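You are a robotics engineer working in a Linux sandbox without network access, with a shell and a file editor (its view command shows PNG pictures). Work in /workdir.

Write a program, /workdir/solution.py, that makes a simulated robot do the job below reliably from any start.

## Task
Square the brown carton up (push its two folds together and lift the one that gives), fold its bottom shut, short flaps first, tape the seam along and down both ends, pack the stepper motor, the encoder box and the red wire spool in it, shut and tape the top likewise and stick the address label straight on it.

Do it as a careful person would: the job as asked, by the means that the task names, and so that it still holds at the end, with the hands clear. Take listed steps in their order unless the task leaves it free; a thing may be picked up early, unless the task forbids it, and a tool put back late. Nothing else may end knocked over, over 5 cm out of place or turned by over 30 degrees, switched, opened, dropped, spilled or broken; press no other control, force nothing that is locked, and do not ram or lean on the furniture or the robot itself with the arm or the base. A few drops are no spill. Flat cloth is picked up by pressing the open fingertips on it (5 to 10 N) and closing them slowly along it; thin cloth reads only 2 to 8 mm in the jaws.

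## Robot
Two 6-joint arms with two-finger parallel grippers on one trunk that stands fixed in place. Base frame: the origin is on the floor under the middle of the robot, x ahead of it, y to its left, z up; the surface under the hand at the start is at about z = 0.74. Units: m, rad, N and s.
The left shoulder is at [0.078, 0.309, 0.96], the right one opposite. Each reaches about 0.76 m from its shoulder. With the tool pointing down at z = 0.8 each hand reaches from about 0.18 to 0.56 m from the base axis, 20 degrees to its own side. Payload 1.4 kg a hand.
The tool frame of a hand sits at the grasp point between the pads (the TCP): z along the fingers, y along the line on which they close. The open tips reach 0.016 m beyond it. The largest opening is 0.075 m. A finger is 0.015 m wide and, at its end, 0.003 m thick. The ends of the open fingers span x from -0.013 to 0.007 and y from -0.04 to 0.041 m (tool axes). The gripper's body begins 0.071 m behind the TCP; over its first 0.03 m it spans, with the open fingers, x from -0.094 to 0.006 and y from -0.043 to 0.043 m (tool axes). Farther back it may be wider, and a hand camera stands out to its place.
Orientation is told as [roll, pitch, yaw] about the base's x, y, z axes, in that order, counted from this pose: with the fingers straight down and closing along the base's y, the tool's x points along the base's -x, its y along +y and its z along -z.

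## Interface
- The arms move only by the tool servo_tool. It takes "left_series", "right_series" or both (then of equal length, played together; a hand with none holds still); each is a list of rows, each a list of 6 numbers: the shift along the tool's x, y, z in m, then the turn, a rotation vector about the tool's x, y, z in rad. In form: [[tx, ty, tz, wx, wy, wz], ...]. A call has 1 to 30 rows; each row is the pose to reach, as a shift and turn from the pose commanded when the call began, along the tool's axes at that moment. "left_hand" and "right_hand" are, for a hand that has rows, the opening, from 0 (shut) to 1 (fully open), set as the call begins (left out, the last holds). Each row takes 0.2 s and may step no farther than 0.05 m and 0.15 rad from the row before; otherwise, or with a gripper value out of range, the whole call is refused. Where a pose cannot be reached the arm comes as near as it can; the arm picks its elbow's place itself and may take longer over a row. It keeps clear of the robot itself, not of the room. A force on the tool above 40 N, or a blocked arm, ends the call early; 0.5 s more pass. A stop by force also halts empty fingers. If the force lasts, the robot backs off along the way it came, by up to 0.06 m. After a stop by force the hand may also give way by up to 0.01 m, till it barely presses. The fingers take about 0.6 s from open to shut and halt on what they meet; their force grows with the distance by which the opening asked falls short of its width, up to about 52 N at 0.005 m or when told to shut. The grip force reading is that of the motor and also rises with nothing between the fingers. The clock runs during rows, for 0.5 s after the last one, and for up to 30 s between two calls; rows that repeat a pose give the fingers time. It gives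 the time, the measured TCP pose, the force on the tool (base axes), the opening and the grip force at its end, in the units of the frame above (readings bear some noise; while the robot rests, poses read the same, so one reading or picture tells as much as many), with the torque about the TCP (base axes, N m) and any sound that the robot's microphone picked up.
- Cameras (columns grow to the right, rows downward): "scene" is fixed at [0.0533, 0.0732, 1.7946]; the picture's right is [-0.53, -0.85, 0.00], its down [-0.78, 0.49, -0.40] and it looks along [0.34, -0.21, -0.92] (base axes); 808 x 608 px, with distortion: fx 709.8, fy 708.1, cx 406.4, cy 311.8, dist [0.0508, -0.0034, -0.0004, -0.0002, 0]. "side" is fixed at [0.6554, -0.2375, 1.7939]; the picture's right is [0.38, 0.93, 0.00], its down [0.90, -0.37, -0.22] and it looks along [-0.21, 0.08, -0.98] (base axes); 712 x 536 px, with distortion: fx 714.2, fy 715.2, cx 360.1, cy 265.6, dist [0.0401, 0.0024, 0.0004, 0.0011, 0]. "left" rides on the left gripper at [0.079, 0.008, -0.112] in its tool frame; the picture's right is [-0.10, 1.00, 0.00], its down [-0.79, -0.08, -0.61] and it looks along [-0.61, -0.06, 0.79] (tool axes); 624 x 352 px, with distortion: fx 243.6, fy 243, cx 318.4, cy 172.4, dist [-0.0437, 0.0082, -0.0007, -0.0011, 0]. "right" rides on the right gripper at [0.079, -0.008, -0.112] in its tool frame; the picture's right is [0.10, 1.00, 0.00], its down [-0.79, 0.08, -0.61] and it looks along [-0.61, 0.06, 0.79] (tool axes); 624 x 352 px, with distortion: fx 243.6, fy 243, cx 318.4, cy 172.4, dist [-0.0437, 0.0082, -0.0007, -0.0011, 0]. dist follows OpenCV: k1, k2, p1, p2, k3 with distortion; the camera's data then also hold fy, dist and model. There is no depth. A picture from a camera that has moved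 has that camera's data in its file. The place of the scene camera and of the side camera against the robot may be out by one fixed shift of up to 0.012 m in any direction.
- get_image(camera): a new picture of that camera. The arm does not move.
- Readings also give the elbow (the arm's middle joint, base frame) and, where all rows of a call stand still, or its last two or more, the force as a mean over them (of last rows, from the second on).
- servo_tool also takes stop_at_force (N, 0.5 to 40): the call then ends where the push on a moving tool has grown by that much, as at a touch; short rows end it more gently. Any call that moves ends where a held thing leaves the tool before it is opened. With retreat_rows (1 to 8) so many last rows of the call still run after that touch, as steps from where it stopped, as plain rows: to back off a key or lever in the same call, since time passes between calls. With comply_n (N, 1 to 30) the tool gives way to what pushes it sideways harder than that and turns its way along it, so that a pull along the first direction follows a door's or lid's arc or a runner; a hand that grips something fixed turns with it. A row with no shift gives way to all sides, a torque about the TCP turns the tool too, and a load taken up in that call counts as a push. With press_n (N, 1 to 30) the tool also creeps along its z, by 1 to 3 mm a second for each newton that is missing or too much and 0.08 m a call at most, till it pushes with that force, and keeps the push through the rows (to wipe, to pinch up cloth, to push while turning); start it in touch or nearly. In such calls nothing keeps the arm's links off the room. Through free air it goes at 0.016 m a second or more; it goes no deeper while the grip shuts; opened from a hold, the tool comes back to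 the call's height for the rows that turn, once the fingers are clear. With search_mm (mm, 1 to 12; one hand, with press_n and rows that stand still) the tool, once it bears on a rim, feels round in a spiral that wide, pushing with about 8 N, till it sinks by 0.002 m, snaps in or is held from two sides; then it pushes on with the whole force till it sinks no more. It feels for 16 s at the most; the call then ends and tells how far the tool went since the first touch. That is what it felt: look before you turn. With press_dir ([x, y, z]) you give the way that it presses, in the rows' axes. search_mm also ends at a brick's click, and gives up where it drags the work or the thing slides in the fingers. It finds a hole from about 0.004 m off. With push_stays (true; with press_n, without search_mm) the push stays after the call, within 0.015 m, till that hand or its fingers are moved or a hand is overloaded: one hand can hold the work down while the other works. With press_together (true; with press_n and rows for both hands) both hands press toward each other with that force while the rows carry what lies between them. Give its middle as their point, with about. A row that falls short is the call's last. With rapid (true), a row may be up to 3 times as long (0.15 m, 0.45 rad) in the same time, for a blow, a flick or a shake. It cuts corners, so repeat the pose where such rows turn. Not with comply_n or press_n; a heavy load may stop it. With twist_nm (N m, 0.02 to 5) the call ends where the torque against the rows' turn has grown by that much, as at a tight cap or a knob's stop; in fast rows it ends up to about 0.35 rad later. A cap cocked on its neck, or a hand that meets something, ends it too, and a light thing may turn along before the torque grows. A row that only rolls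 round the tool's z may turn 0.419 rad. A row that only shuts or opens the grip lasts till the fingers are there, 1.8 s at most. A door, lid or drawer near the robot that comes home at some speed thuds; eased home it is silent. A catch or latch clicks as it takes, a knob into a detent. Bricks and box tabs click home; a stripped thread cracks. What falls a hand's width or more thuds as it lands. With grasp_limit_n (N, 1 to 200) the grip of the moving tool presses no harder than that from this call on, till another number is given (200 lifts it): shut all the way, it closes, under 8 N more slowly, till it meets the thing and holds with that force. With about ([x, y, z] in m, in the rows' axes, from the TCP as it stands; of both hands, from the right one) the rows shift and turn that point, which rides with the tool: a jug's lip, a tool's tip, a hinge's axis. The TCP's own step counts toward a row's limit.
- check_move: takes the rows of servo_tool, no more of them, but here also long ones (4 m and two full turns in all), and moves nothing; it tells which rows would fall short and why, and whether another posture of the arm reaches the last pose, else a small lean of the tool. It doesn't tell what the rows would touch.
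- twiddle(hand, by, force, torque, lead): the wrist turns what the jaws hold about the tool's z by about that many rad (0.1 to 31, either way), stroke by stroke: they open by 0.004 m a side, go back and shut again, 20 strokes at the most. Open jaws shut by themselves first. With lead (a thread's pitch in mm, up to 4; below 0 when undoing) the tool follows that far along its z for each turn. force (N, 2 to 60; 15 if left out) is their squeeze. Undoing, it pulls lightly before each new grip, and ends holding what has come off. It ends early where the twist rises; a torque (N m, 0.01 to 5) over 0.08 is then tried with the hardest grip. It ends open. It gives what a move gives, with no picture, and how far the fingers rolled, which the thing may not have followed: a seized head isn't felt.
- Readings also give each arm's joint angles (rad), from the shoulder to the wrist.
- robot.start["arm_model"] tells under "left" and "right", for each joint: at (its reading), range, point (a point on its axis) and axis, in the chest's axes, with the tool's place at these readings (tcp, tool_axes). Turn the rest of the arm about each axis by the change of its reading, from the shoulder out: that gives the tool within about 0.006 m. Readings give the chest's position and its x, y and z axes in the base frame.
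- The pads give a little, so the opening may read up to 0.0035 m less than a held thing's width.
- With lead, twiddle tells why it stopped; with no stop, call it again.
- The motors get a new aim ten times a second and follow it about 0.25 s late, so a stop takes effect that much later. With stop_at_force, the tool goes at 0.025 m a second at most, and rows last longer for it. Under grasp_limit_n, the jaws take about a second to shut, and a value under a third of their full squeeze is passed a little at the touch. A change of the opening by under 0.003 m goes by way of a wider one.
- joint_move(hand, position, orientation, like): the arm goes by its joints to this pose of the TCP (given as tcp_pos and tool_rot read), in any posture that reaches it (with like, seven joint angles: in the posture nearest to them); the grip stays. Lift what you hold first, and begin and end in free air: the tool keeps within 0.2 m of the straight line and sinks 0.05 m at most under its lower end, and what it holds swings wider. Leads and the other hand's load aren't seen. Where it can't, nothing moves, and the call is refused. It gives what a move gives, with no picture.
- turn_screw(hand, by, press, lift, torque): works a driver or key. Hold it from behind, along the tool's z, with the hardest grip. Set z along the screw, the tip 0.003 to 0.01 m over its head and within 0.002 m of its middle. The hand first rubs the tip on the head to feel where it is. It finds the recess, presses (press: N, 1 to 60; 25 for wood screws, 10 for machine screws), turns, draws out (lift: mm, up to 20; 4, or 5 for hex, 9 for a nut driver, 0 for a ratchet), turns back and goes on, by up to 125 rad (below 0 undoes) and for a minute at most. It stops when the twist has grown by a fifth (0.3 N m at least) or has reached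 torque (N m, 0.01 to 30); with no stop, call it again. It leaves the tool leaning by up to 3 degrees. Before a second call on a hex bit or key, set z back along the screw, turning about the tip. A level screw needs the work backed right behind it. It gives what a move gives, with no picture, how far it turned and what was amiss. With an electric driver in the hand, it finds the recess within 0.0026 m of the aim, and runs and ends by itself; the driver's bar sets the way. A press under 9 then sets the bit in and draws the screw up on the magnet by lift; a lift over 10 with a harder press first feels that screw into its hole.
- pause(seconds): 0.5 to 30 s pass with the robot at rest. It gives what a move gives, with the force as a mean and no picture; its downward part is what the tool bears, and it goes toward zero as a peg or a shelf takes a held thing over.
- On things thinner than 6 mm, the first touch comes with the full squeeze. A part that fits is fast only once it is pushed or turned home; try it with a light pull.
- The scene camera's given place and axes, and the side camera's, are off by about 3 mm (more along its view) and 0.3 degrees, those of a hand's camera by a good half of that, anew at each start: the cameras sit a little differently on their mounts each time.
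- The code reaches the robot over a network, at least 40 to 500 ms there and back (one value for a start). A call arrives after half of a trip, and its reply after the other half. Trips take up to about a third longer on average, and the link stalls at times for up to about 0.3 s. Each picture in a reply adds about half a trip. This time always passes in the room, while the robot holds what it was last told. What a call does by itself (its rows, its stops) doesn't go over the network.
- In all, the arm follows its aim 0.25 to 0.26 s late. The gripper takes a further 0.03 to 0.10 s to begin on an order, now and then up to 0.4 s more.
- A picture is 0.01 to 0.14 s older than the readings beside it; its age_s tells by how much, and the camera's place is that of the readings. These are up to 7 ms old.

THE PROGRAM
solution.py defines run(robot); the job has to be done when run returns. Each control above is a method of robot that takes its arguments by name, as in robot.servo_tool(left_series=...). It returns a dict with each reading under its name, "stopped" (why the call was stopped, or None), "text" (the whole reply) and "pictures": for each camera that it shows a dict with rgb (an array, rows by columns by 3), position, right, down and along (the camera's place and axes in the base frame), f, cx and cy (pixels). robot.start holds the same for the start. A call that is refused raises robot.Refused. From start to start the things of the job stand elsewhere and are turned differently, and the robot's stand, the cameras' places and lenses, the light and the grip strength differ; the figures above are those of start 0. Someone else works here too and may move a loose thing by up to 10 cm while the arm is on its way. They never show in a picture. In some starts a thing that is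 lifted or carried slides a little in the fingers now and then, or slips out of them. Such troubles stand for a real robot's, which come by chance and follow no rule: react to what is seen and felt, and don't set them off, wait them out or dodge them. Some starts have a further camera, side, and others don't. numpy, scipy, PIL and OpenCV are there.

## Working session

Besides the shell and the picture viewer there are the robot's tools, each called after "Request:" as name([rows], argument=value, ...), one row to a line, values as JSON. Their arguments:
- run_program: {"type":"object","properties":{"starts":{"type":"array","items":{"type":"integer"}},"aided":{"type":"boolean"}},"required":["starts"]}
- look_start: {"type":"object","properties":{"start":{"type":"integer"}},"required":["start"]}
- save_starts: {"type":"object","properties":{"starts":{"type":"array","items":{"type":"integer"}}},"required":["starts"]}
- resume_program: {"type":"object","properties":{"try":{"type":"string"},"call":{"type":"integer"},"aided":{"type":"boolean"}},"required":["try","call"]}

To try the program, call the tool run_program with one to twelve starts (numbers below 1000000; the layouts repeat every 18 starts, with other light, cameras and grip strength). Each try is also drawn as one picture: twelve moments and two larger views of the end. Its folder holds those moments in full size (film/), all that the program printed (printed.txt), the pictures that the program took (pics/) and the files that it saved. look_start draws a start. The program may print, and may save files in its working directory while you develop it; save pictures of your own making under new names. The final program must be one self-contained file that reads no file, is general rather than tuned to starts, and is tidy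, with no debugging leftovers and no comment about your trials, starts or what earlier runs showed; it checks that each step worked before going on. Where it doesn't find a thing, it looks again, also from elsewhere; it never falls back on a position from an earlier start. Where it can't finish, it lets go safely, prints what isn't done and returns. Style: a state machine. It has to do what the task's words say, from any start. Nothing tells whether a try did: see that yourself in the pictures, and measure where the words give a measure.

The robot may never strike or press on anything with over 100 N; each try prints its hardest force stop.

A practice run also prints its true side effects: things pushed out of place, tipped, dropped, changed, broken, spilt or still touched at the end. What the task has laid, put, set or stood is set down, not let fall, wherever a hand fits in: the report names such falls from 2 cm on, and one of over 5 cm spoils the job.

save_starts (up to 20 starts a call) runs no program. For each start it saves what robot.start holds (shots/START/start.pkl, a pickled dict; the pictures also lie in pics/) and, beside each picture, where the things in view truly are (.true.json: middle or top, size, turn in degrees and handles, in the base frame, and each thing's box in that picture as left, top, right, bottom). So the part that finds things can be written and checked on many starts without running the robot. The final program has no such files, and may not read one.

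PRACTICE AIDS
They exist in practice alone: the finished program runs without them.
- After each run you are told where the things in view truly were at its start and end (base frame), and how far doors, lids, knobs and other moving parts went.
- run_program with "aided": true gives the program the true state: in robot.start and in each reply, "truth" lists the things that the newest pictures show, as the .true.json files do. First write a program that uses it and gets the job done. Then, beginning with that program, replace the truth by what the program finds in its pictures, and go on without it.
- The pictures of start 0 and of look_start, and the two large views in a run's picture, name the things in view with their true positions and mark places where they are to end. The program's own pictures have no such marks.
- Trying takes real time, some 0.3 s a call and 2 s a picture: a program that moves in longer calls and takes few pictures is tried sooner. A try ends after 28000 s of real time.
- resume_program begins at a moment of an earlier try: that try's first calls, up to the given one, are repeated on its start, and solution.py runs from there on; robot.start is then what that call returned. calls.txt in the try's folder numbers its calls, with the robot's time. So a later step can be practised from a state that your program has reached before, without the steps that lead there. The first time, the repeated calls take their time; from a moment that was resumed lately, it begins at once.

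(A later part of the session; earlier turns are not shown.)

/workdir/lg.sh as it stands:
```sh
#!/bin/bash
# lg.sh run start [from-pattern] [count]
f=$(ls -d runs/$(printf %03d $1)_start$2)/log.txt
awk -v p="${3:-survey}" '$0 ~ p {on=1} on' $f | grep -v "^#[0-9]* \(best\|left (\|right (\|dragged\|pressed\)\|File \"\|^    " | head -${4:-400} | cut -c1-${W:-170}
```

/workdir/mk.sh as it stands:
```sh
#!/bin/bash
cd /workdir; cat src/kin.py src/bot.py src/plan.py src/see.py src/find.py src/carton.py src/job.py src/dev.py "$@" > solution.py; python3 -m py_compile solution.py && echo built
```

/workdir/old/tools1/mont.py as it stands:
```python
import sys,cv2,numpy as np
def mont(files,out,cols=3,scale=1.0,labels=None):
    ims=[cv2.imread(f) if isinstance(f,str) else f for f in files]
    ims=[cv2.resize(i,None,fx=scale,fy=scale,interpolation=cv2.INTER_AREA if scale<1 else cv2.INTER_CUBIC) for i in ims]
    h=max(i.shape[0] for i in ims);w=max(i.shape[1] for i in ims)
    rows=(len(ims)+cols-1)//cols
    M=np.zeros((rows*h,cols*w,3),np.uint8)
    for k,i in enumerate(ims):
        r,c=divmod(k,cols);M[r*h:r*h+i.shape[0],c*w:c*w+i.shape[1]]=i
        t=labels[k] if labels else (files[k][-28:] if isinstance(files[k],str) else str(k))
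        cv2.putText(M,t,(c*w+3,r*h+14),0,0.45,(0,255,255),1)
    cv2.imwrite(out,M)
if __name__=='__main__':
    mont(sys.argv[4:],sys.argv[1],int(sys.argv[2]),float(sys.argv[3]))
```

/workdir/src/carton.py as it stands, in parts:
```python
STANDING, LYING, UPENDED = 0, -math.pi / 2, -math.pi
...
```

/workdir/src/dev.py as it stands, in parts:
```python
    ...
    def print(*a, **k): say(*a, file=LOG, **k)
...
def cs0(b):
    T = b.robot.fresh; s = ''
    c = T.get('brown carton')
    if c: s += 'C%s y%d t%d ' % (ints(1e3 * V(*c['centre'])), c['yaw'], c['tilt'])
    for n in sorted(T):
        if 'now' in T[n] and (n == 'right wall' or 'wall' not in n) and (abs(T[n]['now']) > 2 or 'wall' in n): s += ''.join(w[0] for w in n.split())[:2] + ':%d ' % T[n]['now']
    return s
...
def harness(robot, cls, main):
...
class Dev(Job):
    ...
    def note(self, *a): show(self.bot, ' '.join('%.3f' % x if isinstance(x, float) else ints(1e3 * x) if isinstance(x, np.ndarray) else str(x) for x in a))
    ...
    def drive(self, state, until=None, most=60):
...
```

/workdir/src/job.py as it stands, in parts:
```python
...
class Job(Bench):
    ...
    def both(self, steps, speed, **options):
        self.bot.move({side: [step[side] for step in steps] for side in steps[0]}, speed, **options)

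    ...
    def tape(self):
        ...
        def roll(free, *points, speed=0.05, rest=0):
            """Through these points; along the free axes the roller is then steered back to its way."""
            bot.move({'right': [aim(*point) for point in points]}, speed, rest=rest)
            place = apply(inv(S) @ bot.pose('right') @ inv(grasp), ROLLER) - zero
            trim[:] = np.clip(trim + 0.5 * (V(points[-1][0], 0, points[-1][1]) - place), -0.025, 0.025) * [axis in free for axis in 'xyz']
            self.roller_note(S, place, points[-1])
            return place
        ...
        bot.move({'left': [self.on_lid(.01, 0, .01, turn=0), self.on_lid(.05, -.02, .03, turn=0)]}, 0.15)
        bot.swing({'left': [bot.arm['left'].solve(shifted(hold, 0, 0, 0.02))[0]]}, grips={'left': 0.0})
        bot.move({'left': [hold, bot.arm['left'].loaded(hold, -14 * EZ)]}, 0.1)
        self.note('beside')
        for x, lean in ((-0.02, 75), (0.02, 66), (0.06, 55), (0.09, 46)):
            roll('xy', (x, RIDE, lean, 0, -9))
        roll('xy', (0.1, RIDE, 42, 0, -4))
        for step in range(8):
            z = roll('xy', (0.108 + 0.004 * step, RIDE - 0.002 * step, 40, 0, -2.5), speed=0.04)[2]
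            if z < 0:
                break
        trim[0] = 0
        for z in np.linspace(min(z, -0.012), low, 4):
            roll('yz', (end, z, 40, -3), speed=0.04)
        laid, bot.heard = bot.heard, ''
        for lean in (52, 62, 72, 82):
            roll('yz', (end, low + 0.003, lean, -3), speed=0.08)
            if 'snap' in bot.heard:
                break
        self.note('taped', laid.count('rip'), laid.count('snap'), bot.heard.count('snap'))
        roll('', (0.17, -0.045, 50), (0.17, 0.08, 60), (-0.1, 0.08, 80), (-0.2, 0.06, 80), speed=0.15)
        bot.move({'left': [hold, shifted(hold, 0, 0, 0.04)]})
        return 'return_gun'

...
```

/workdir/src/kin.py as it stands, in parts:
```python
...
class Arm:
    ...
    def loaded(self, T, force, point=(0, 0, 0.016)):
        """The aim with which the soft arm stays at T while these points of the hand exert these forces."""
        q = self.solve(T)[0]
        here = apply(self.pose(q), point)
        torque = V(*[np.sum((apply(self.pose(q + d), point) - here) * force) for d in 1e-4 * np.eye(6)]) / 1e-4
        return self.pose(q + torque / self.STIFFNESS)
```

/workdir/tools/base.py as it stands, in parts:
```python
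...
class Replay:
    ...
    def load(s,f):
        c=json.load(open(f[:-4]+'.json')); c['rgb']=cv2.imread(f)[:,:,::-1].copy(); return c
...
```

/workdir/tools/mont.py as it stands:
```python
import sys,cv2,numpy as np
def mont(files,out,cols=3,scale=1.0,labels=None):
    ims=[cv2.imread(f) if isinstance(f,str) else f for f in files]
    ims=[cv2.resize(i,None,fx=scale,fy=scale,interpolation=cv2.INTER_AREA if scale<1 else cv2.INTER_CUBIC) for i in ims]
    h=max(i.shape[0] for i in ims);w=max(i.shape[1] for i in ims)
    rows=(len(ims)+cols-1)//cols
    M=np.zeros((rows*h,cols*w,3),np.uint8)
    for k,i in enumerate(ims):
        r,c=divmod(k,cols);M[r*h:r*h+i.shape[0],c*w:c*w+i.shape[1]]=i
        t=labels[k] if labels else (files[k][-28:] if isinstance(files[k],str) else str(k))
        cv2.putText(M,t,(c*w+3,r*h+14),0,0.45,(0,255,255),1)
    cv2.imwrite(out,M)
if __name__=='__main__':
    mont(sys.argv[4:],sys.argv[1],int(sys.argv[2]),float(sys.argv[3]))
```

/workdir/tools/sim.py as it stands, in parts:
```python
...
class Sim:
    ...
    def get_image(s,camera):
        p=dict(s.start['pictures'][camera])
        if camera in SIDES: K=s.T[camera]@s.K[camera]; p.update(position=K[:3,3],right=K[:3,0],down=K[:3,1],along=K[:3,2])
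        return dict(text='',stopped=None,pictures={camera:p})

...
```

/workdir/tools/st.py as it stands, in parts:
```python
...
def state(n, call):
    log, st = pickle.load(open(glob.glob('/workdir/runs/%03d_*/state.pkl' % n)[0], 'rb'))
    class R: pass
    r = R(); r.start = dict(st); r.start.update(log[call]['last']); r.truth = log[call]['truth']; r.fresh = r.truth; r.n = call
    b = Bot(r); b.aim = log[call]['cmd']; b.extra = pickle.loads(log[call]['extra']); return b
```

Request:
run_program(starts=[3,10,8], aided=true)

```text
start 3: the program ran to its end; ended at 581 s after 267 calls; force stops 0; side effects: none; picture: runs/044_start3/film.png
truly, at the start (base frame, m): brown carton middle [0.387, -0.095, 0.742], turned -64.0 degrees; stepper motor middle [0.44, 0.177, 0.77], turned -176.0 degrees; brown carton inside top [0.351, -0.113, 0.823], turned -64.0 degrees; encoder box middle [0.278, 0.196, 0.762], turned -15.0 degrees; red wire spool middle [0.344, 0.103, 0.759], turned -45.0 degrees; address label middle [0.588, 0.142, 0.815], turned -115.0 degrees; brown carton left bottom flap middle [0.299, -0.105, 0.748], turned to 0.0 degrees (shut 90.0, open 0.0); brown carton front bottom flap middle [0.309, -0.133, 0.742], turned to 0.0 degrees (shut 90.0, open 0.0); brown carton left wall middle [0.373, -0.068, 0.748], turned to 2.0 degrees (shut 90.0, open 0.0); brown carton left top flap middle [0.447, -0.032, 0.748], turned to 0.0 degrees (shut 90.0, open 0.0); brown carton back bottom flap middle [0.38, -0.277, 0.751], turned to 0.0 degrees (shut 90.0, open 0.0); brown carton front top flap middle [0.464, -0.057, 0.742], turned to 0.0 degrees (shut 90.0, open 0.0); brown carton back wall middle [0.458, -0.238, 0.751], turned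 to 178.0 degrees (shut 90.0, open 0.0); brown carton right bottom flap middle [0.397, -0.302, 0.745], turned to -0.0 degrees (shut 90.0, open 0.0); brown carton right wall middle [0.471, -0.266, 0.745], turned to 2.0 degrees (shut 90.0, open 0.0); brown carton back top flap middle [0.535, -0.2, 0.751], turned to 0.0 degrees (shut 90.0, open 0.0)
truly, at the end (base frame, m): brown carton middle [0.363, -0.198, 0.853], turned -4.0 degrees; stepper motor middle [0.441, 0.18, 0.77], turned -179.0 degrees; brown carton inside top [0.442, -0.244, 0.857], turned -4.0 degrees; encoder box middle [0.278, 0.196, 0.762], turned -15.0 degrees; red wire spool middle [0.283, 0.063, 0.759], turned 50.0 degrees; address label middle [0.588, 0.142, 0.815], turned -115.0 degrees; brown carton left bottom flap middle [0.437, -0.246, 0.925], turned to 90.0 degrees (shut 90.0, open 0.0); red tape gun middle [0.463, -0.517, 0.769], turned 19.0 degrees; brown carton front bottom flap middle [0.4, -0.247, 0.855], turned to 90.3 degrees (shut 90.0, open 0.0); brown carton left wall middle [0.44, -0.204, 0.965], turned to 87.6 degrees (shut 90.0, open 0.0); brown carton back bottom flap middle [0.482, -0.253, 0.852], turned to 90.1 degrees (shut 90.0, open 0.0); brown carton right bottom flap middle [0.446, -0.246, 0.782], turned to 90.0 degrees (shut 90.0, open 0.0); brown carton back wall middle [0.526, -0.211, 0.854], turned to 92.4 degrees (shut 90.0, open 0.0); brown carton left top flap middle [0.446, -0.122, 0.964], turned to 1.3 degrees (shut 90.0, open 0.0); brown carton front top flap middle [0.369, -0.112, 0.853], turned to -0.9 degrees (shut 90.0, open 0.0); brown carton right wall middle [0.449, -0.205, 0.742], turned to 87.6 degrees (shut 90.0, open 0.0)
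truly, parts that move: brown carton left bottom flap turns from 90 (shut) to 0 (open) degrees: 0 at the start, 0 to 127.7 on the way, 90 at the end; brown carton front bottom flap turns from 90 (shut) to 0 (open) degrees: 0 at the start, 0 to 90.3 on the way, 90.3 at the end; brown carton left wall turns from 90 (shut) to 0 (open) degrees: 2 at the start, 2 to 135 on the way, 87.6 at the end; brown carton left top flap turns from 90 (shut) to 0 (open) degrees: 0 at the start, 0 to 4.9 on the way, 1.3 at the end; brown carton back bottom flap turns from 90 (shut) to 0 (open) degrees: 0 at the start, 0 to 90.3 on the way, 90.1 at the end; brown carton front top flap turns from 90 (shut) to 0 (open) degrees: 0 at the start, -2.6 to 2.1 on the way, -0.9 at the end; brown carton back wall turns from 90 (shut) to 0 (open) degrees: 178 at the start, 45 to 178 on the way, 92.4 at the end; brown carton right bottom flap turns from 90 (shut) to 0 (open) degrees: -0 at the start, -0 to 141.5 on the way, 90 at the end

start 10: the program ran to its end; ended at 533 s after 245 calls; force stops 0; side effects: none; picture: runs/044_start10/film.png
truly, at the start (base frame, m): brown carton middle [0.45, -0.11, 0.742], turned -90.0 degrees; stepper motor middle [0.615, 0.005, 0.77], turned -65.0 degrees; brown carton inside top [0.41, -0.11, 0.823], turned -90.0 degrees; encoder box middle [0.308, 0.22, 0.762], turned 65.0 degrees; red wire spool middle [0.505, 0.165, 0.759], turned 92.0 degrees; address label middle [0.575, 0.145, 0.815], turned -90.0 degrees; brown carton left bottom flap middle [0.368, -0.08, 0.748], turned to 0.0 degrees (shut 90.0, open 0.0); brown carton front bottom flap middle [0.364, -0.11, 0.742], turned to 0.0 degrees (shut 90.0, open 0.0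); brown carton left wall middle [0.45, -0.08, 0.748], turned to 2.0 degrees (shut 90.0, open 0.0); brown carton back bottom flap middle [0.364, -0.27, 0.751], turned to 0.0 degrees (shut 90.0, open 0.0); brown carton right bottom flap middle [0.368, -0.3, 0.745], turned to -0.0 degrees (shut 90.0, open 0.0); brown carton back wall middle [0.45, -0.27, 0.751], turned to 178.0 degrees (shut 90.0, open 0.0); brown carton left top flap middle [0.532, -0.08, 0.748], turned to 0.0 degrees (shut 90.0, open 0.0); brown carton front top flap middle [0.536, -0.11, 0.742], turned to 0.0 degrees (shut 90.0, open 0.0); brown carton right wall middle [0.45, -0.3, 0.745], turned to 2.0 degrees (shut 90.0, open 0.0); brown carton back top flap middle [0.536, -0.27, 0.751], turned to 0.0 degrees (shut 90.0, open 0.0)
truly, at the end (base frame, m): brown carton middle [0.508, -0.123, 0.787], turned -90.0 degrees; stepper motor middle [0.601, -0.003, 0.77], turned -65.0 degrees; brown carton inside top [0.426, -0.123, 0.748], turned -90.0 degrees; encoder box middle [0.308, 0.22, 0.762], turned 65.0 degrees; red wire spool middle [0.505, 0.166, 0.759], turned 91.0 degrees; address label middle [0.575, 0.145, 0.815], turned -90.0 degrees; brown carton right top flap middle [0.427, -0.263, 0.86], turned to -40.8 degrees (shut 90.0, open 0.0); red tape gun middle [0.49, -0.621, 0.769], turned -25.0 degrees; brown carton right wall middle [0.426, -0.237, 0.787], turned to 88.4 degrees (shut 90.0, open 0.0); brown carton back top flap middle [0.345, -0.127, 0.874], turned to 1.2 degrees (shut 90.0, open 0.0); brown carton right bottom flap middle [0.425, -0.196, 0.746], turned to 89.9 degrees (shut 90.0, open 0.0); brown carton back wall middle [0.344, -0.127, 0.787], turned to 91.6 degrees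 (shut 90.0, open 0.0)
truly, parts that move: brown carton left bottom flap turns from 90 (shut) to 0 (open) degrees: 0 at the start, 0 to 132 on the way, 89.9 at the end; brown carton front bottom flap turns from 90 (shut) to 0 (open) degrees: 0 at the start, 0 to 90.3 on the way, 90.1 at the end; brown carton left wall turns from 90 (shut) to 0 (open) degrees: 2 at the start, 2 to 135 on the way, 88.4 at the end; brown carton back bottom flap turns from 90 (shut) to 0 (open) degrees: 0 at the start, 0 to 90.3 on the way, 90 at the end; brown carton right bottom flap turns from 90 (shut) to 0 (open) degrees: -0 at the start, -0 to 136.2 on the way, 89.9 at the end; brown carton back wall turns from 90 (shut) to 0 (open) degrees: 178 at the start, 45 to 178 on the way, 91.6 at the end; brown carton left top flap turns from 90 (shut) to 0 (open) degrees: 0 at the start, -33.6 to 0 on the way, -15 at the end; brown carton front top flap turns from 90 (shut) to 0 (open) degrees: 0 at the start, -2.2 to 1.6 on the way, 0.6 at the end

start 8: the program ran to its end; ended at 254 s after 112 calls; force stops 1, the hardest at 40 N; side effects: none; picture: runs/044_start8/film.png
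truly, at the start (base frame, m): brown carton middle [0.511, -0.137, 0.742], turned -70.0 degrees; stepper motor middle [0.525, 0.07, 0.77], turned 166.0 degrees; brown carton inside top [0.474, -0.15, 0.823], turned -70.0 degrees; encoder box middle [0.482, 0.178, 0.762], turned -6.0 degrees; red wire spool middle [0.599, 0.172, 0.759], turned -170.0 degrees; address label middle [0.703, 0.131, 0.815], turned -113.0 degrees; brown carton left bottom flap middle [0.424, -0.136, 0.748], turned to 0.0 degrees (shut 90.0, open 0.0); brown carton front bottom flap middle [0.43, -0.166, 0.742], turned to 0.0 degrees (shut 90.0, open 0.0); brown carton left wall middle [0.501, -0.108, 0.748], turned to 2.0 degrees (shut 90.0, open 0.0); brown carton back bottom flap middle [0.484, -0.316, 0.751], turned to 0.0 degrees (shut 90.0, open 0.0); brown carton left top flap middle [0.579, -0.08, 0.748], turned to 0.0 degrees (shut 90.0, open 0.0); brown carton right bottom flap middle [0.498, -0.343, 0.745], turned to -0.0 degrees (shut 90.0, open 0.0); brown carton front top flap middle [0.593, -0.107, 0.742], turned to 0.0 degrees (shut 90.0, open 0.0); brown carton back wall middle [0.566, -0.287, 0.751], turned to 178.0 degrees (shut 90.0, open 0.0); brown carton right wall middle [0.576, -0.316, 0.745], turned to 2.0 degrees (shut 90.0, open 0.0); brown carton back top flap middle [0.647, -0.258, 0.751], turned to 0.0 degrees (shut 90.0, open 0.0)
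truly, at the end (base frame, m): brown carton middle [0.491, -0.011, 0.742], turned -82.0 degrees; stepper motor middle [0.431, 0.171, 0.77], turned -91.0 degrees; brown carton inside top [0.452, -0.017, 0.823], turned -82.0 degrees; encoder box middle [0.489, 0.178, 0.762], turned -1.0 degrees; red wire spool middle [0.599, 0.172, 0.759], turned -170.0 degrees; address label middle [0.703, 0.131, 0.815], turned -113.0 degrees; brown carton right bottom flap middle [0.431, -0.188, 0.799], turned to 0.0 degrees (shut 90.0, open 0.0); brown carton back bottom flap middle [0.42, -0.134, 0.861], turned to -1.1 degrees (shut 90.0, open 0.0); red tape gun middle [0.594, -0.511, 0.769], turned 10.0 degrees
truly, parts that move: brown carton left bottom flap turns from 90 (shut) to 0 (open) degrees: 0 at the start, 0 to 12.3 on the way, 1.1 at the end; brown carton front bottom flap turns from 90 (shut) to 0 (open) degrees: 0 at the start, 0 to 0.4 on the way, 0.4 at the end; brown carton left wall turns from 90 (shut) to 0 (open) degrees: 2 at the start, 2 to 106.2 on the way, 45.5 at the end; brown carton back bottom flap turns from 90 (shut) to 0 (open) degrees: 0 at the start, -1.1 to 0 on the way, -1.1 at the end; brown carton left top flap turns from 90 (shut) to 0 (open) degrees: 0 at the start, 0 to 0 on the way, 0 at the end; brown carton right bottom flap turns from 90 (shut) to 0 (open) degrees: -0 at the start, -0 to -0 on the way, 0 at the end; brown carton front top flap turns from 90 (shut) to 0 (open) degrees: 0 at the start, 0 to 0.1 on the way, 0.1 at the end; brown carton back wall turns from 90 (shut) to 0 (open) degrees: 178 at the start, 73.8 to 178 on the way, 134.5 at the end
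```

```bash
cd /workdir && cat > seq.sh <<'EOF'
#!/bin/bash
# seq.sh run : state sequences of all starts of a run
for d in runs/$(printf %03d $1)_start*; do echo "--- ${d##*start}"; grep "^==\|^[a-z_ ]*: \|STOPPED\|taped\|Not done\|Error" $d/log.txt | sed 's/== #\([0-9]*\) t=[0-9]* /\1:/; s/|.*//' | cut -c1-${W:-80} | tr '\n' ' '; echo; done
EOF
chmod +x seq.sh; ./seq.sh 44
```

```text
--- 10
0:survey 20:make_room #30 STOPPED in row 5 (right hand): the held thing left the tool; t make_room: a move ended early: stopped in row 5 (right hand): the held thing lef 33:make_room 33:align 44:align 48:raise_fold 63:square_up 79:square_up 83:stand_up 89:stand_up 93:fold_short 102:fold_long 114:fold_far 120:turn 130:turn 134:take_gun 143:tape #176 taped 10 0 1  178:return_gun #180 STOPPED in row 3 (right hand): the held thing left the tool; t return_gun: a move ended early: stopped in row 3 (right hand): the held thing le 183:check_seam 187:stand_up 193:stand_up 203:stand_up 207:flare 216:flare 224:flare 230:flare 242:flare Not done: the job is left off at the step "flare". 245:None 245:end 
--- 3
0:survey 20:make_room 35:make_room 35:align 47:align 51:raise_fold 66:square_up 82:square_up 86:stand_up 92:stand_up 96:fold_short 105:fold_long 117:fold_far 123:turn 133:turn 137:take_gun 146:tape #182 taped 9 0 1  184:return_gun 191:check_seam 195:stand_up 201:stand_up 205:flare 211:flare flare: the carton is not to be made out 234:flare flare: the carton is not to be made out 249:flare flare: the carton is not to be made out 264:flare Not done: the job is left off at the step "flare". 267:end 
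--- 8
0:survey 20:make_room 35:make_room 35:align 46:align 50:raise_fold #54 STOPPED in row 5 (right hand): the force on the tool passed it 66:square_up square_up: a pose is out of reach 87:square_up square_up: a hand has come down on something 98:square_up square_up: a pose is out of reach 105:square_up square_up: a pose is out of reach 112:end 
```

```bash
cd /workdir && W=170 ./lg.sh 44 3 "#171 roll" 40; echo; W=170 ./lg.sh 44 10 "== #20 " 8;  W=170 ./lg.sh 44 10 "#176 taped" 60
```

```text
#171 roll aim 60,16 lean 55 at 58,3,16 F -2,-1,5 err -2,6,-1 rip|=
#172 roll aim 90,16 lean 46 at 86,5,16 F -4,3,2 err -2,6,-2 rip|=
#173 roll aim 100,16 lean 42 at 102,-1,17 F -1,1,-1 err -1,6,-3 rip|=
#174 roll aim 108,16 lean 40 at 112,-5,18 F 0,1,1 err 1,5,-3 |=
#175 roll aim 112,14 lean 40 at 123,-4,9 F -1,1,-4 err 0,5,-3 |=
#176 roll aim 116,12 lean 40 at 126,-4,4 F 3,-4,-2 err 0,5,-4 |=
#177 roll aim 120,10 lean 40 at 126,-2,-1 F 1,-1,-4 err 0,5,-4 |=
#178 roll aim 126,-12 lean 40 at 122,3,-9 F 3,-1,-2 err 3,5,-4 |=
#179 roll aim 126,-26 lean 40 at 122,2,-25 F 4,0,-3 err 3,6,-3 |=
#180 roll aim 126,-41 lean 40 at 123,1,-38 F 7,-4,-2 err 2,5,-4 |=
#181 roll aim 126,-55 lean 40 at 123,1,-55 F 7,-2,-2 err 2,5,-3 |=
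#182 NOTE heard: snap
#182 roll aim 126,-52 lean 52 at 123,-2,-54 F 2,2,-8 err 3,5,-4 snap|=
#182 taped 9 0 1 |l 424,-50,912 lag -7,19,-73 F -1,0,14 |r 313,32,1030 lag 11,-19,17 F -3,0,-8 |=
#183 roll aim -200,60 lean 80 at -199,0,58 F 9,5,-12 err 2,4,-4 |=
== #184 t=374 return_gun
#184 gun () 1.000 8 |l 425,-50,954 lag 0,0,2 F -2,-1,-2 |r 570,-295,1168 lag 5,0,35 F -3,1,-7 |=
#189 put 0.022 17,-5,4 |l 424,-51,954 lag 1,1,2 F 2,0,0 |r 417,-551,753 lag 1,4,0 F -1,0,-1 |=
== #191 t=390 check_seam
#195 fit carton share 0.86 err -2,3,1 [-2 88 91 91 89]=
== #195 t=396 stand_up
#195 carry (-77 65 -36) 0.75 (68 69 112) 1.00 |l 356,-10,996 lag -1,0,3 F 2,-1,1 |r 374,-300,1002 lag -1,2,2 F 4,-5,-1 |=
#199 squeezed |l 332,-82,860 lag 21,-12,21 F -7,10,-1 |r 479,-266,858 lag -13,16,2 F 8,-7,-1 |=
#200 carried 1,0,-4 |l 417,-41,867 lag 0,-10,11 F -2,5,1 |r 424,-269,877 lag -6,10,-7 F 0,-4,2 |C380,-158,879 y-88 t94 bb:90 fb:90 lb:89 rb:89 rw:87 
#201 released |l 423,-9,844 lag 0,1,2 F 6,-2,-4 |r 422,-302,848 lag 1,0,-2 F -3,8,3 |C383,-159,866 y-88 t90 bb:90 fb:90 lb:89 rb:89 rw:87 
== #201 t=415 stand_up
#205 fit carton share 0.82 err -4,1,0 [-3  3 33  1  2]=
== #205 t=420 flare
#205 carry (-88 65 -60) 1.00 (78 68 47) 0.95 |l 371,-14,967 lag 0,0,3 F 0,0,-2 |r 346,-284,964 lag 0,-1,2 F 2,-6,-2 |=
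#209 squeezed |l 456,-47,793 lag -3,-10,5 F 2,3,0 |r 462,-268,787 lag -2,11,8 F 7,-10,-4 |C383,-159,867 y-89 t90 fb:90 lb:89 lt:3 rb:89 rt:5 rw:87 
#210 carried 1,-2,0 |l 432,-44,792 lag -5,-10,6 F 4,3,-1 |r 426,-263,787 lag 0,8,8 F 4,-5,-2 |C354,-150,867 y-92 t90 fb:90 lb:89 lt:4 rb:89 rt:6 rw:87 
#211 released |l 431,-10,786 lag 0,1,3 F 2,-1,-2 |r 431,-303,790 lag 0,-1,-2 F -3,4,1 |C354,-153,866 y-91 t90 lb:89 rb:89 rw:87 
== #211 t=438 flare
#215 fit carton share 0.84 err -2,3,0 [-2  3 33  0  1]C354,-153,866 y-91 t90 bb:90 fb:90 lb:89 rb:89 rw:87 
#218 flared |l 435,9,831 lag 2,1,4 F 0,0,-1 |r 432,-320,836 lag -1,1,-1 F 0,-1,1 |C362,-221,868 y-81 t88 bb:90 bt:3 fb:90 lb:90 rb:90 rw:87 
#223 fit carton share 0.58 err 7,65,-46 [ -1  -1  13 -21  -3]C363,-198,853 y-4 t88 bb:90 bt:3 fb:90 lb:90 rb:90 
#223 fit carton share 0.56 err 4,15,-44 [ -1 -21  -6 -47  -2]=
#227 fit carton share 0.37 err 9,15,-85 [ -3 -39 -21 -40  -6]=
#227 fit carton share 0.35 err 9,14,-85 [ -4 -44 -22 -40  -5]=
#231 fit carton share 0.55 err 9,66,90 [  0 -40  36   1   0]=

== #20 t=37 make_room
#20 stage () 0.789 0.818 |l 480,77,1019 lag -1,2,0 F -7,9,-3 |C450,-110,742 y-90 t0 rw:2 
#23 fit stepper motor share 0.69 err 13,4,1 
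#23 take right stepper motor (25 44 0) (14 44 0) 0.694 |r 601,2,831 lag 1,-1,-2 F -9,-6,0 |C450,-110,742 y-90 t0 
#29 gripped 0.042 0,0,2 |r 638,13,761 lag 0,0,-5 F 2,0,1 |=
#30 STOPPED in row 5 (right hand): the held thing left the tool; t
make_room: a move ended early: stopped in row 5 (right hand): the held thing left the tool; the commanded pose is now the measured one
#30 RECOVER |r 639,13,825 lag 0,0,0 F -11,-5,1 |=
#176 taped 10 0 1 |l 422,-55,918 lag -10,25,-79 F 2,0,15 |r 304,28,1029 lag 13,-19,18 F -5,-2,-6 |=
#177 roll aim -200,60 lean 80 at -199,1,59 F 6,3,-8 err 7,3,-3 |C361,-206,866 y-50 t90 bb:90 fb:90 lb:90 rb:90 rw:88 
== #178 t=372 return_gun
#178 gun () 1.000 14 |l 422,-55,953 lag 0,0,3 F -1,0,-2 |r 572,-292,1168 lag 6,1,34 F -2,1,-6 |=
#179 NOTE heard: thud
#180 STOPPED in row 3 (right hand): the held thing left the tool; t
return_gun: a move ended early: stopped in row 3 (right hand): the held thing left the tool; the commanded pose is now the measured one
#180 RECOVER |l 422,-56,953 lag 0,0,0 F 0,0,0 |r 463,-547,925 lag 0,1,0 F -4,3,-2 |=
== #183 t=390 check_seam
#187 fit carton share 0.91 err 6,-4,1 [-2 90 90 91 90]=
== #187 t=397 stand_up
#187 carry (-76 65 -36) 0.71 (74 60 25) 0.80 |l 340,14,1026 lag -2,-2,-2 F -1,0,-1 |r 355,-270,1028 lag 3,2,0 F -1,-1,0 |=
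#191 squeezed |l 334,-91,863 lag 19,-12,19 F -4,4,-2 |r 481,-271,856 lag -20,23,5 F -3,-1,-1 |C367,-211,867 y-50 t90 bb:90 fb:90 lb:90 rb:90 rw:88 
#192 carried -3,-2,-11 |l 422,-36,869 lag -6,-15,9 F -2,9,1 |r 427,-270,888 lag -8,14,-13 F -1,-4,6 |C449,-153,909 y-93 t154 bb:90 fb:90 lb:89 rb:89 rw:88 
#193 released |l 420,-10,838 lag 0,1,2 F -2,-1,0 |r 420,-305,843 lag -1,1,-3 F -6,7,2 |C353,-149,905 y-90 t180 bb:90 fb:90 lb:89 rb:89 rw:88 
== #193 t=415 stand_up
#197 fit carton share 0.88 err 6,-2,-1 [ 3  2 -6 -1 -1]=
#197 carry (-86 75 -24) 0.76 (76 68 127) 0.87 |l 372,-13,968 lag 1,-1,2 F 1,0,0 |r 327,-263,972 lag 0,6,2 F 5,-5,0 |=
#201 squeezed |l 330,-37,831 lag 0,-10,8 F -3,8,1 |r 326,-271,828 lag -3,12,5 F -1,-5,0 |C355,-150,905 y-90 t180 bb:90 fb:90 lb:89 rb:89 rw:88 
#202 carried 1,2,-2 |l 430,-41,830 lag -2,-10,7 F -4,6,2 |r 433,-273,835 lag -6,14,-3 F 1,-9,-3 |C506,-153,800 y-90 t92 bb:90 fb:90 lb:89 rb:89 rw:88 
#203 released |l 432,-6,811 lag 0,1,2 F 0,-3,-5 |r 433,-301,816 lag 0,1,-4 F -1,3,1 |C506,-151,787 y-89 t90 bb:90 fb:90 lb:89 rb:89 rw:88 
== #203 t=440 stand_up
#207 fit carton share 0.94 err 5,-4,0 [ 2  2 -1  0  1]C506,-151,787 y-89 t90 bb:90 lb:89 rb:89 rw:88 
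== #207 t=444 flare
#211 flared |l 435,-27,868 lag -10,32,-32 F -2,-1,6 |r 444,-310,852 lag -8,-12,-17 F 0,2,6 |C508,-154,787 y-89 t90 fb:90 lb:89 lt:-33 rb:89 rt:-66 rw:88 
#216 fit carton share 0.88 err 6,-4,0 [  2 -19   1 -34   2]C505,-138,787 y-87 t90 bb:90 fb:90 lb:89 lt:-14 rt:-31 rw:88 
== #216 t=468 flare
#219 flared |l 426,-8,864 lag -7,23,-29 F -3,-1,4 |r 444,-307,848 lag -4,-5,-13 F -1,0,4 |C505,-129,787 y-87 t90 fb:90 lb:89 lt:-32 rb:89 rt:-77 rw:88 
#224 fit carton share 0.90 err 6,-5,0 [  2 -19   1 -40   1]C502,-112,787 y-86 t90 bb:90 fb:90 lb:89 lt:-15 rt:-38 rw:88 
== #224 t=480 flare
#224 carry (-87 65 -80) 0.86 (81 56 101) 0.71 |l 361,-29,944 lag -1,1,3 F 2,-1,0 |r 352,-301,970 lag -1,-1,0 F 0,1,0 |=
#228 squeezed |l 419,-10,793 lag -2,-11,4 F 0,6,0 |r 434,-242,789 lag -5,17,6 F 3,-8,-2 |C504,-116,787 y-86 t90 bb:90 fb:90 lb:89 lt:-15 rb:89 rt:-38 rw:88 
#229 carried -1,0,-2 |l 433,-40,793 lag -6,-13,4 F -7,6,3 |r 430,-271,790 lag -3,16,6 F -2,-4,0 |C509,-152,787 y-91 t90 bb:90 fb:90 lb:89 lt:-15 rb:89 rt:-38 rw:88 
#230 released |l 428,-8,784 lag 0,1,2 F 1,-2,-2 |r 430,-304,790 lag -1,2,-4 F -4,2,1 |C509,-153,787 y-91 t90 bb:90 fb:90 lb:89 lt:-15 rb:89 rt:-38 rw:88 
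== #230 t=498 flare
#234 fit carton share 0.88 err 5,-2,0 [  2 -17   1 -43   2]C509,-153,787 y-91 t90 bb:90 lb:89 lt:-15 rb:89 rt:-38 rw:88 
#237 flared |l 439,-15,860 lag -7,23,-24 F -6,1,5 |r 436,-316,846 lag -3,-5,-11 F 1,1,4 |C510,-139,787 y-91 t90 fb:90 lb:89 lt:-31 rb:89 rt:-79 rw:88 
#242 fit carton share 0.86 err 6,-4,0 [  2 -19   1 -43   2]C508,-123,787 y-90 t90 bb:90 fb:90 lb:89 lt:-15 rt:-40 rw:88 
== #242 t=525 flare
#242 RECOVER |l 369,-28,944 lag 0,0,1 F -1,1,-1 |r 356,-310,971 lag -1,1,-1 F 5,-1,3 |=
Not done: the job is left off at the step "flare".
== #245 t=533 None
== #245 t=533 end
real 723 s, sim 533
```

```bash
cd /workdir && W=190 ./lg.sh 44 8 "== #46 " 44
```

```text
== #46 t=99 align
#50 fit flat carton share 0.76 err 2,-5,1 
== #50 t=104 raise_fold
#54 STOPPED in row 5 (right hand): the force on the tool passed it
#55 down |l 488,8,739 lag -1,1,-11 F -2,1,4 |r 515,-403,743 lag -6,0,-10 F -3,1,2 |C496,-112,742 y-85 t0 rw:2 
#58 touch 1,-1,0 3,24,5 |l 487,8,739 lag -1,1,-11 F -3,1,3 |r 525,-380,749 lag -9,26,-8 F -12,-3,0 |C497,-103,742 y-86 t0 rw:2 
#59 push 0.380 |l 485,3,739 lag -5,-29,1 F -4,10,5 |r 525,-375,749 lag -17,54,-4 F -13,-7,1 |C501,-102,743 y-85 t1 rw:2 
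#60 push 10 10 0.380 |l 485,4,739 lag -6,-30,1 F 0,9,4 |r 523,-373,780 lag -14,54,-4 F 8,-11,0 |C500,-102,752 y-86 t5 rw:2 
#61 push 12 15 0.376 |l 485,1,739 lag -6,-50,15 F -3,14,5 |r 521,-370,788 lag -19,81,-4 F 7,-15,1 |C500,-101,754 y-86 t6 rw:2 
#62 push 14 20 0.366 |l 486,0,741 lag -10,-70,30 F -12,20,6 |r 517,-359,803 lag -23,100,-9 F -8,-18,4 |C500,-102,742 y-86 t0 rw:23 
#63 push 25 14 0.357 |l 486,1,740 lag -7,-45,12 F 1,12,4 |r 513,-347,818 lag -1,63,-2 F -2,-9,3 |C503,-102,742 y-85 t0 rw:34 
#64 push 40 10 0.344 |l 487,3,740 lag -7,-29,1 F 3,6,4 |r 537,-322,841 lag 3,37,0 F 0,-6,3 |C513,-101,742 y-80 t0 rw:47 
#65 raised |l 490,14,738 lag -13,6,-23 F 7,-1,5 |r 482,-317,899 lag -15,60,-30 F -6,-10,6 |C469,-95,742 y-104 t0 rw:42 
#66 free |l 485,27,787 lag 0,1,2 F 7,-3,-3 |r 552,-379,864 lag -5,2,2 F -1,1,0 |C503,-96,742 y-82 t0 rw:15 
== #66 t=136 square_up
#70 fit carton share 0.55 err 1,-6,0 [-73   0   0   0   0]=
#70 fit carton share 0.54 err 1,-5,0 [-73   0   0   0   0]=
#74 fit carton share 0.94 err 3,-1,1 [-73   0   0   0   0]=
#81 bear 6,-1,6 |l 488,24,741 lag -3,2,-12 F -3,3,6 |r 521,-167,900 lag -14,6,-19 F 2,-1,4 |C503,-88,743 y-82 t1 rw:93 
#83 bear 6,-8,6 |l 488,26,741 lag 0,-1,0 F -2,1,-1 |r 516,-140,894 lag -25,-2,-44 F 2,0,11 |C503,-89,742 y-81 t0 lb:12 rw:105 
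square_up: a pose is out of reach
#84 RECOVER |l 477,105,821 lag -1,0,0 F 2,-2,-5 |r 516,-137,893 lag -24,-5,-43 F 0,1,9 |C503,-89,742 y-81 t0 rw:106 
== #87 t=193 square_up
#91 fit carton share 0.74 err 3,-4,-1 [-43   0   0   0   0]C491,-11,742 y-82 t0 rw:45 
square_up: a hand has come down on something
#95 RECOVER |l 512,95,788 lag -32,12,-61 F -6,3,19 |r 520,-221,907 lag -2,4,-6 F -2,0,0 |=
== #98 t=220 square_up
#102 fit carton share 0.77 err 2,-6,1 [-44   0   0   0   0]=
square_up: a pose is out of reach
#102 RECOVER |l 416,75,990 lag 0,0,-2 F -2,1,0 |r 419,-215,990 lag -1,0,-2 F 7,2,4 |=
== #105 t=237 square_up
#109 fit carton share 0.76 err 2,-7,1 [-44   0   0   1   0]=
square_up: a pose is out of reach
#109 RECOVER |l 415,73,989 lag 0,-1,-2 F -1,0,-1 |r 418,-219,988 lag -1,1,-1 F -7,-2,-5 |=
TOO MUCH TROUBLE
== #112 t=254 end
real 305 s, sim 254
```

```bash
cd /workdir && ls runs/044_start3/pics | tail -42 | tr '\n' ' '; sed -n 1,59p src/dev.py | cut -c1-240; cat exp/b1.py
```

```text
241_right.json 241_right.png 250_left.json 250_left.png 252_right.json 252_right.png 259_left.json 259_left.png 261_right.json 261_right.png 263_left.json 263_left.png 265_right.json 265_right.png 267_left.json 267_left.png 269_right.json 269_right.png 275_left.json 275_left.png 277_right.json 277_right.png 279_left.json 279_left.png 281_right.json 281_right.png 284_left.json 284_left.png 286_right.json 286_right.png 291_left.json 291_left.png 293_right.json 293_right.png 296_left.json 296_left.png 298_right.json 298_right.png 300_left.json 300_left.png 302_right.json 302_right.png 

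import os, sys, time, pickle, glob, traceback
np.set_printoptions(precision=3, suppress=True, linewidth=220)
FROM = None
try: START = int(os.getcwd().split('start')[-1])
except ValueError: START = -1
say = print
if START >= 0:
    LOG = open('log.txt', 'w', buffering=1)
    def print(*a, **k): say(*a, file=LOG, **k)
class Rec:
    def __init__(self, robot):
        self.r = robot; self.start = robot.start; self.Refused = robot.Refused; self.n = 0; self.truth = {}; self.pics = []; self.saves = []; self.log = {}; self.bot = None
        self.take(robot.start)
    def take(self, r):
        self.fresh = {x['name'].replace('brown carton ', ''): x for x in r.get('truth') or []}
        self.truth.update(self.fresh)
    def __getattr__(self, k):
        f = getattr(self.r, k)
        def g(**kw):
            r = f(**kw); self.n += 1; self.take(r)
            self.log[self.n] = dict(now={a: v for a, v in (self.bot.now if k == 'get_image' else r).items() if a not in ('pictures', 'truth')}, truth=dict(self.truth), fresh=list(self.fresh), flaws={s: o.copy() for s, o in self.bot.flaws.it
            if k == 'get_image': self.pics.append((self.n, kw['camera'], getattr(self.bot, 'tag', '')))
            if r.get('stopped'): print('#%d STOPPED %s' % (self.n, r['stopped'][8:62]))
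            for line in r.get('text', '').split('\n'):
                if 'out of reach' in line or 'would meet' in line or ('heard' in line and 'rip' not in line): print('#%d NOTE %s' % (self.n, line[:160]))
            return r
        return g
    def save(self):
        pickle.dump(dict(log=self.log, start=self.start0, pictures=self.pictures, pics=self.pics, saves=self.saves), open('state.pkl', 'wb'))
LAST = ['']
def cs(b):
    s = cs0(b); same = s == LAST[0]; LAST[0] = s
    return '=' if same else s
def cs0(b):
    T = b.robot.fresh; s = ''
    c = T.get('brown carton')
    if c: s += 'C%s y%d t%d ' % (ints(1e3 * V(*c['centre'])), c['yaw'], c['tilt'])
    for n in sorted(T):
        if 'now' in T[n] and (n == 'right wall' or 'wall' not in n) and (abs(T[n]['now']) > 2 or 'wall' in n): s += ''.join(w[0] for w in n.split())[:2] + ':%d ' % T[n]['now']
    return s
def ints(v): return ','.join('%d' % round(x) for x in v)
def show(b, tag='', sides=SIDES, truth=True):
    s = '#%d %s' % (b.robot.n, tag)
    for side in sides:
        if abs(b.pose(side)[1, 3]) < .48 or b.pose(side)[2, 3] < .96: s += ' |%s %s lag %s F %s' % (side[0], ints(1e3 * tip_of(b.pose(side))), ints(b.lag(side) * 1e3), ints(b.now[side + '_force']))
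    print(s + (' |' + cs(b) if truth else ''))
def describe(T):
    z = T[:3, 2]; y = heading(z); t = math.acos(-z[2]); r = rotvec(tilted(y, t).T @ T[:3, :3])[2]
    return '(%d %d %d)' % (deg(y), deg(t), deg(r))
def true_flat(T):
    bw, lw = T['back wall'], T['left wall']; u = unit((np.array(bw['pivot']) - lw['pivot']) * [1, 1, 0]); C = np.array(bw['pivot']) - .19 * u
    return V(C[0], C[1], heading(-u))
def true_box(T):
    """carton frame: x right wall -> left wall, y front -> back, z bottom -> top"""
    f = np.array(T['brown carton']['centre']); B = np.array(T['right wall']['pivot']); z = -unit(T['right wall']['axis'])
    k = np.array(T['back wall']['centre'])
    x = unit(np.array(T['left wall']['pivot']) - T['back wall']['pivot']); x = unit(x - z * (z @ x))
FROM = (40, 111)
def run(robot): harness(robot, Dev, main)
def main(j):
    j.examined = None; j.TROUBLES = 0
    j.drive(None, None, 30)
```

```bash
cd /workdir && python3 - <<'EOF'
import pickle,glob
for r in ('044_start3','044_start10'):
    s=pickle.load(open('runs/%s/state.pkl'%r,'rb')); fs=sorted(glob.glob('runs/%s/pics/*.png'%r)); fs=[f for f in fs if '/000_' not in f]
    print(r,len(fs),len(s['pics']),[(n,t,f.split('/')[-1]) for (n,c,t),f in zip(s['pics'],fs) if 185<n<220])
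EOF
```

```text
044_start3 54 54 [(193, 'check_seam', '228_left.png'), (195, 'check_seam', '230_right.png'), (203, 'stand_up', '239_left.png'), (205, 'stand_up', '241_right.png'), (213, 'flare', '250_left.png'), (215, 'flare', '252_right.png')]
044_start10 44 44 [(187, 'check_seam', '222_right.png'), (195, 'stand_up', '231_left.png'), (197, 'stand_up', '233_right.png'), (205, 'stand_up', '242_left.png'), (207, 'stand_up', '244_right.png'), (214, 'flare', '252_left.png'), (216, 'flare', '254_right.png')]
```

```bash
cd /workdir && python3 tools/mont.py v/a.png 2 1.0 runs/044_start3/pics/228_left.png runs/044_start3/pics/230_right.png runs/044_start3/pics/239_left.png runs/044_start3/pics/241_right.png runs/044_start10/pics/242_left.png runs/044_start10/pics/244_right.png
```

```text
(no output)
```

View /workdir/v/a.png

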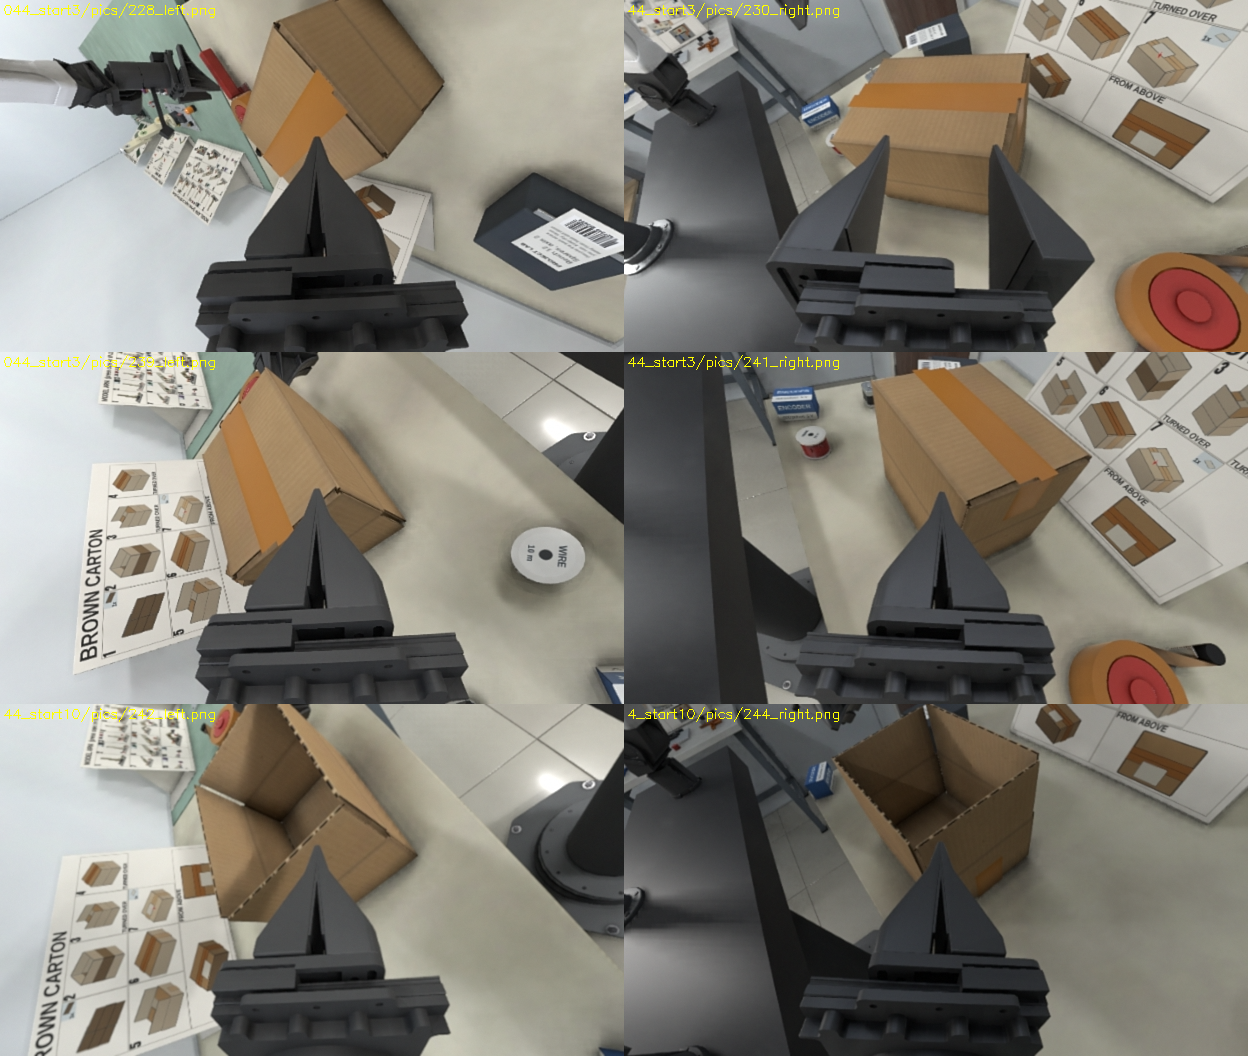

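```bash
cd /workdir
python3 - <<'EOF'
p='src/job.py'; s=open(p).read()
def rep(a,b,n=1):
    global s
    assert s.count(a)==n,(a,s.count(a))
    s=s.replace(a,b)
rep("RIDE - 0.002 * step, 40, 0, -2.5)","RIDE - 0.002 * step, 36, 0, -2.5)")
rep("roll('yz', (end, z, 40, -3), speed=0.04)","roll('yz', (end, z, 28, -6), speed=0.04)")
rep("for lean in (52, 62, 72, 82):","for lean in (42, 52, 62, 72, 82):")
open(p,'w').write(s)
EOF
cat > exp/b2.py <<'EOF'
FROM = (44, 146)
def run(robot): harness(robot, Dev, main)
def main(j):
    j.TROUBLES = 0
    j.drive(None, 'stand_up', 30)
    b = j.bot; both = j.both
    def spy(steps, speed, **o):
        if len(steps) != 8: return both(steps, speed, **o)
        for part in (steps[:2], steps[2:4]):
            both(part, speed); j.note('part')
            for _ in range(6):
                b.robot.get_image(camera='scene'); print(cs0(b)[:28], end='; ')
            j.note('waited'); print(b.now['t'])
        for k in range(4, 8): both(steps[k:k + 1], speed); j.note('part')
    j.both = spy
    j.drive(None, None, 1)
EOF
./mk.sh exp/b2.py
```

```text
built
```

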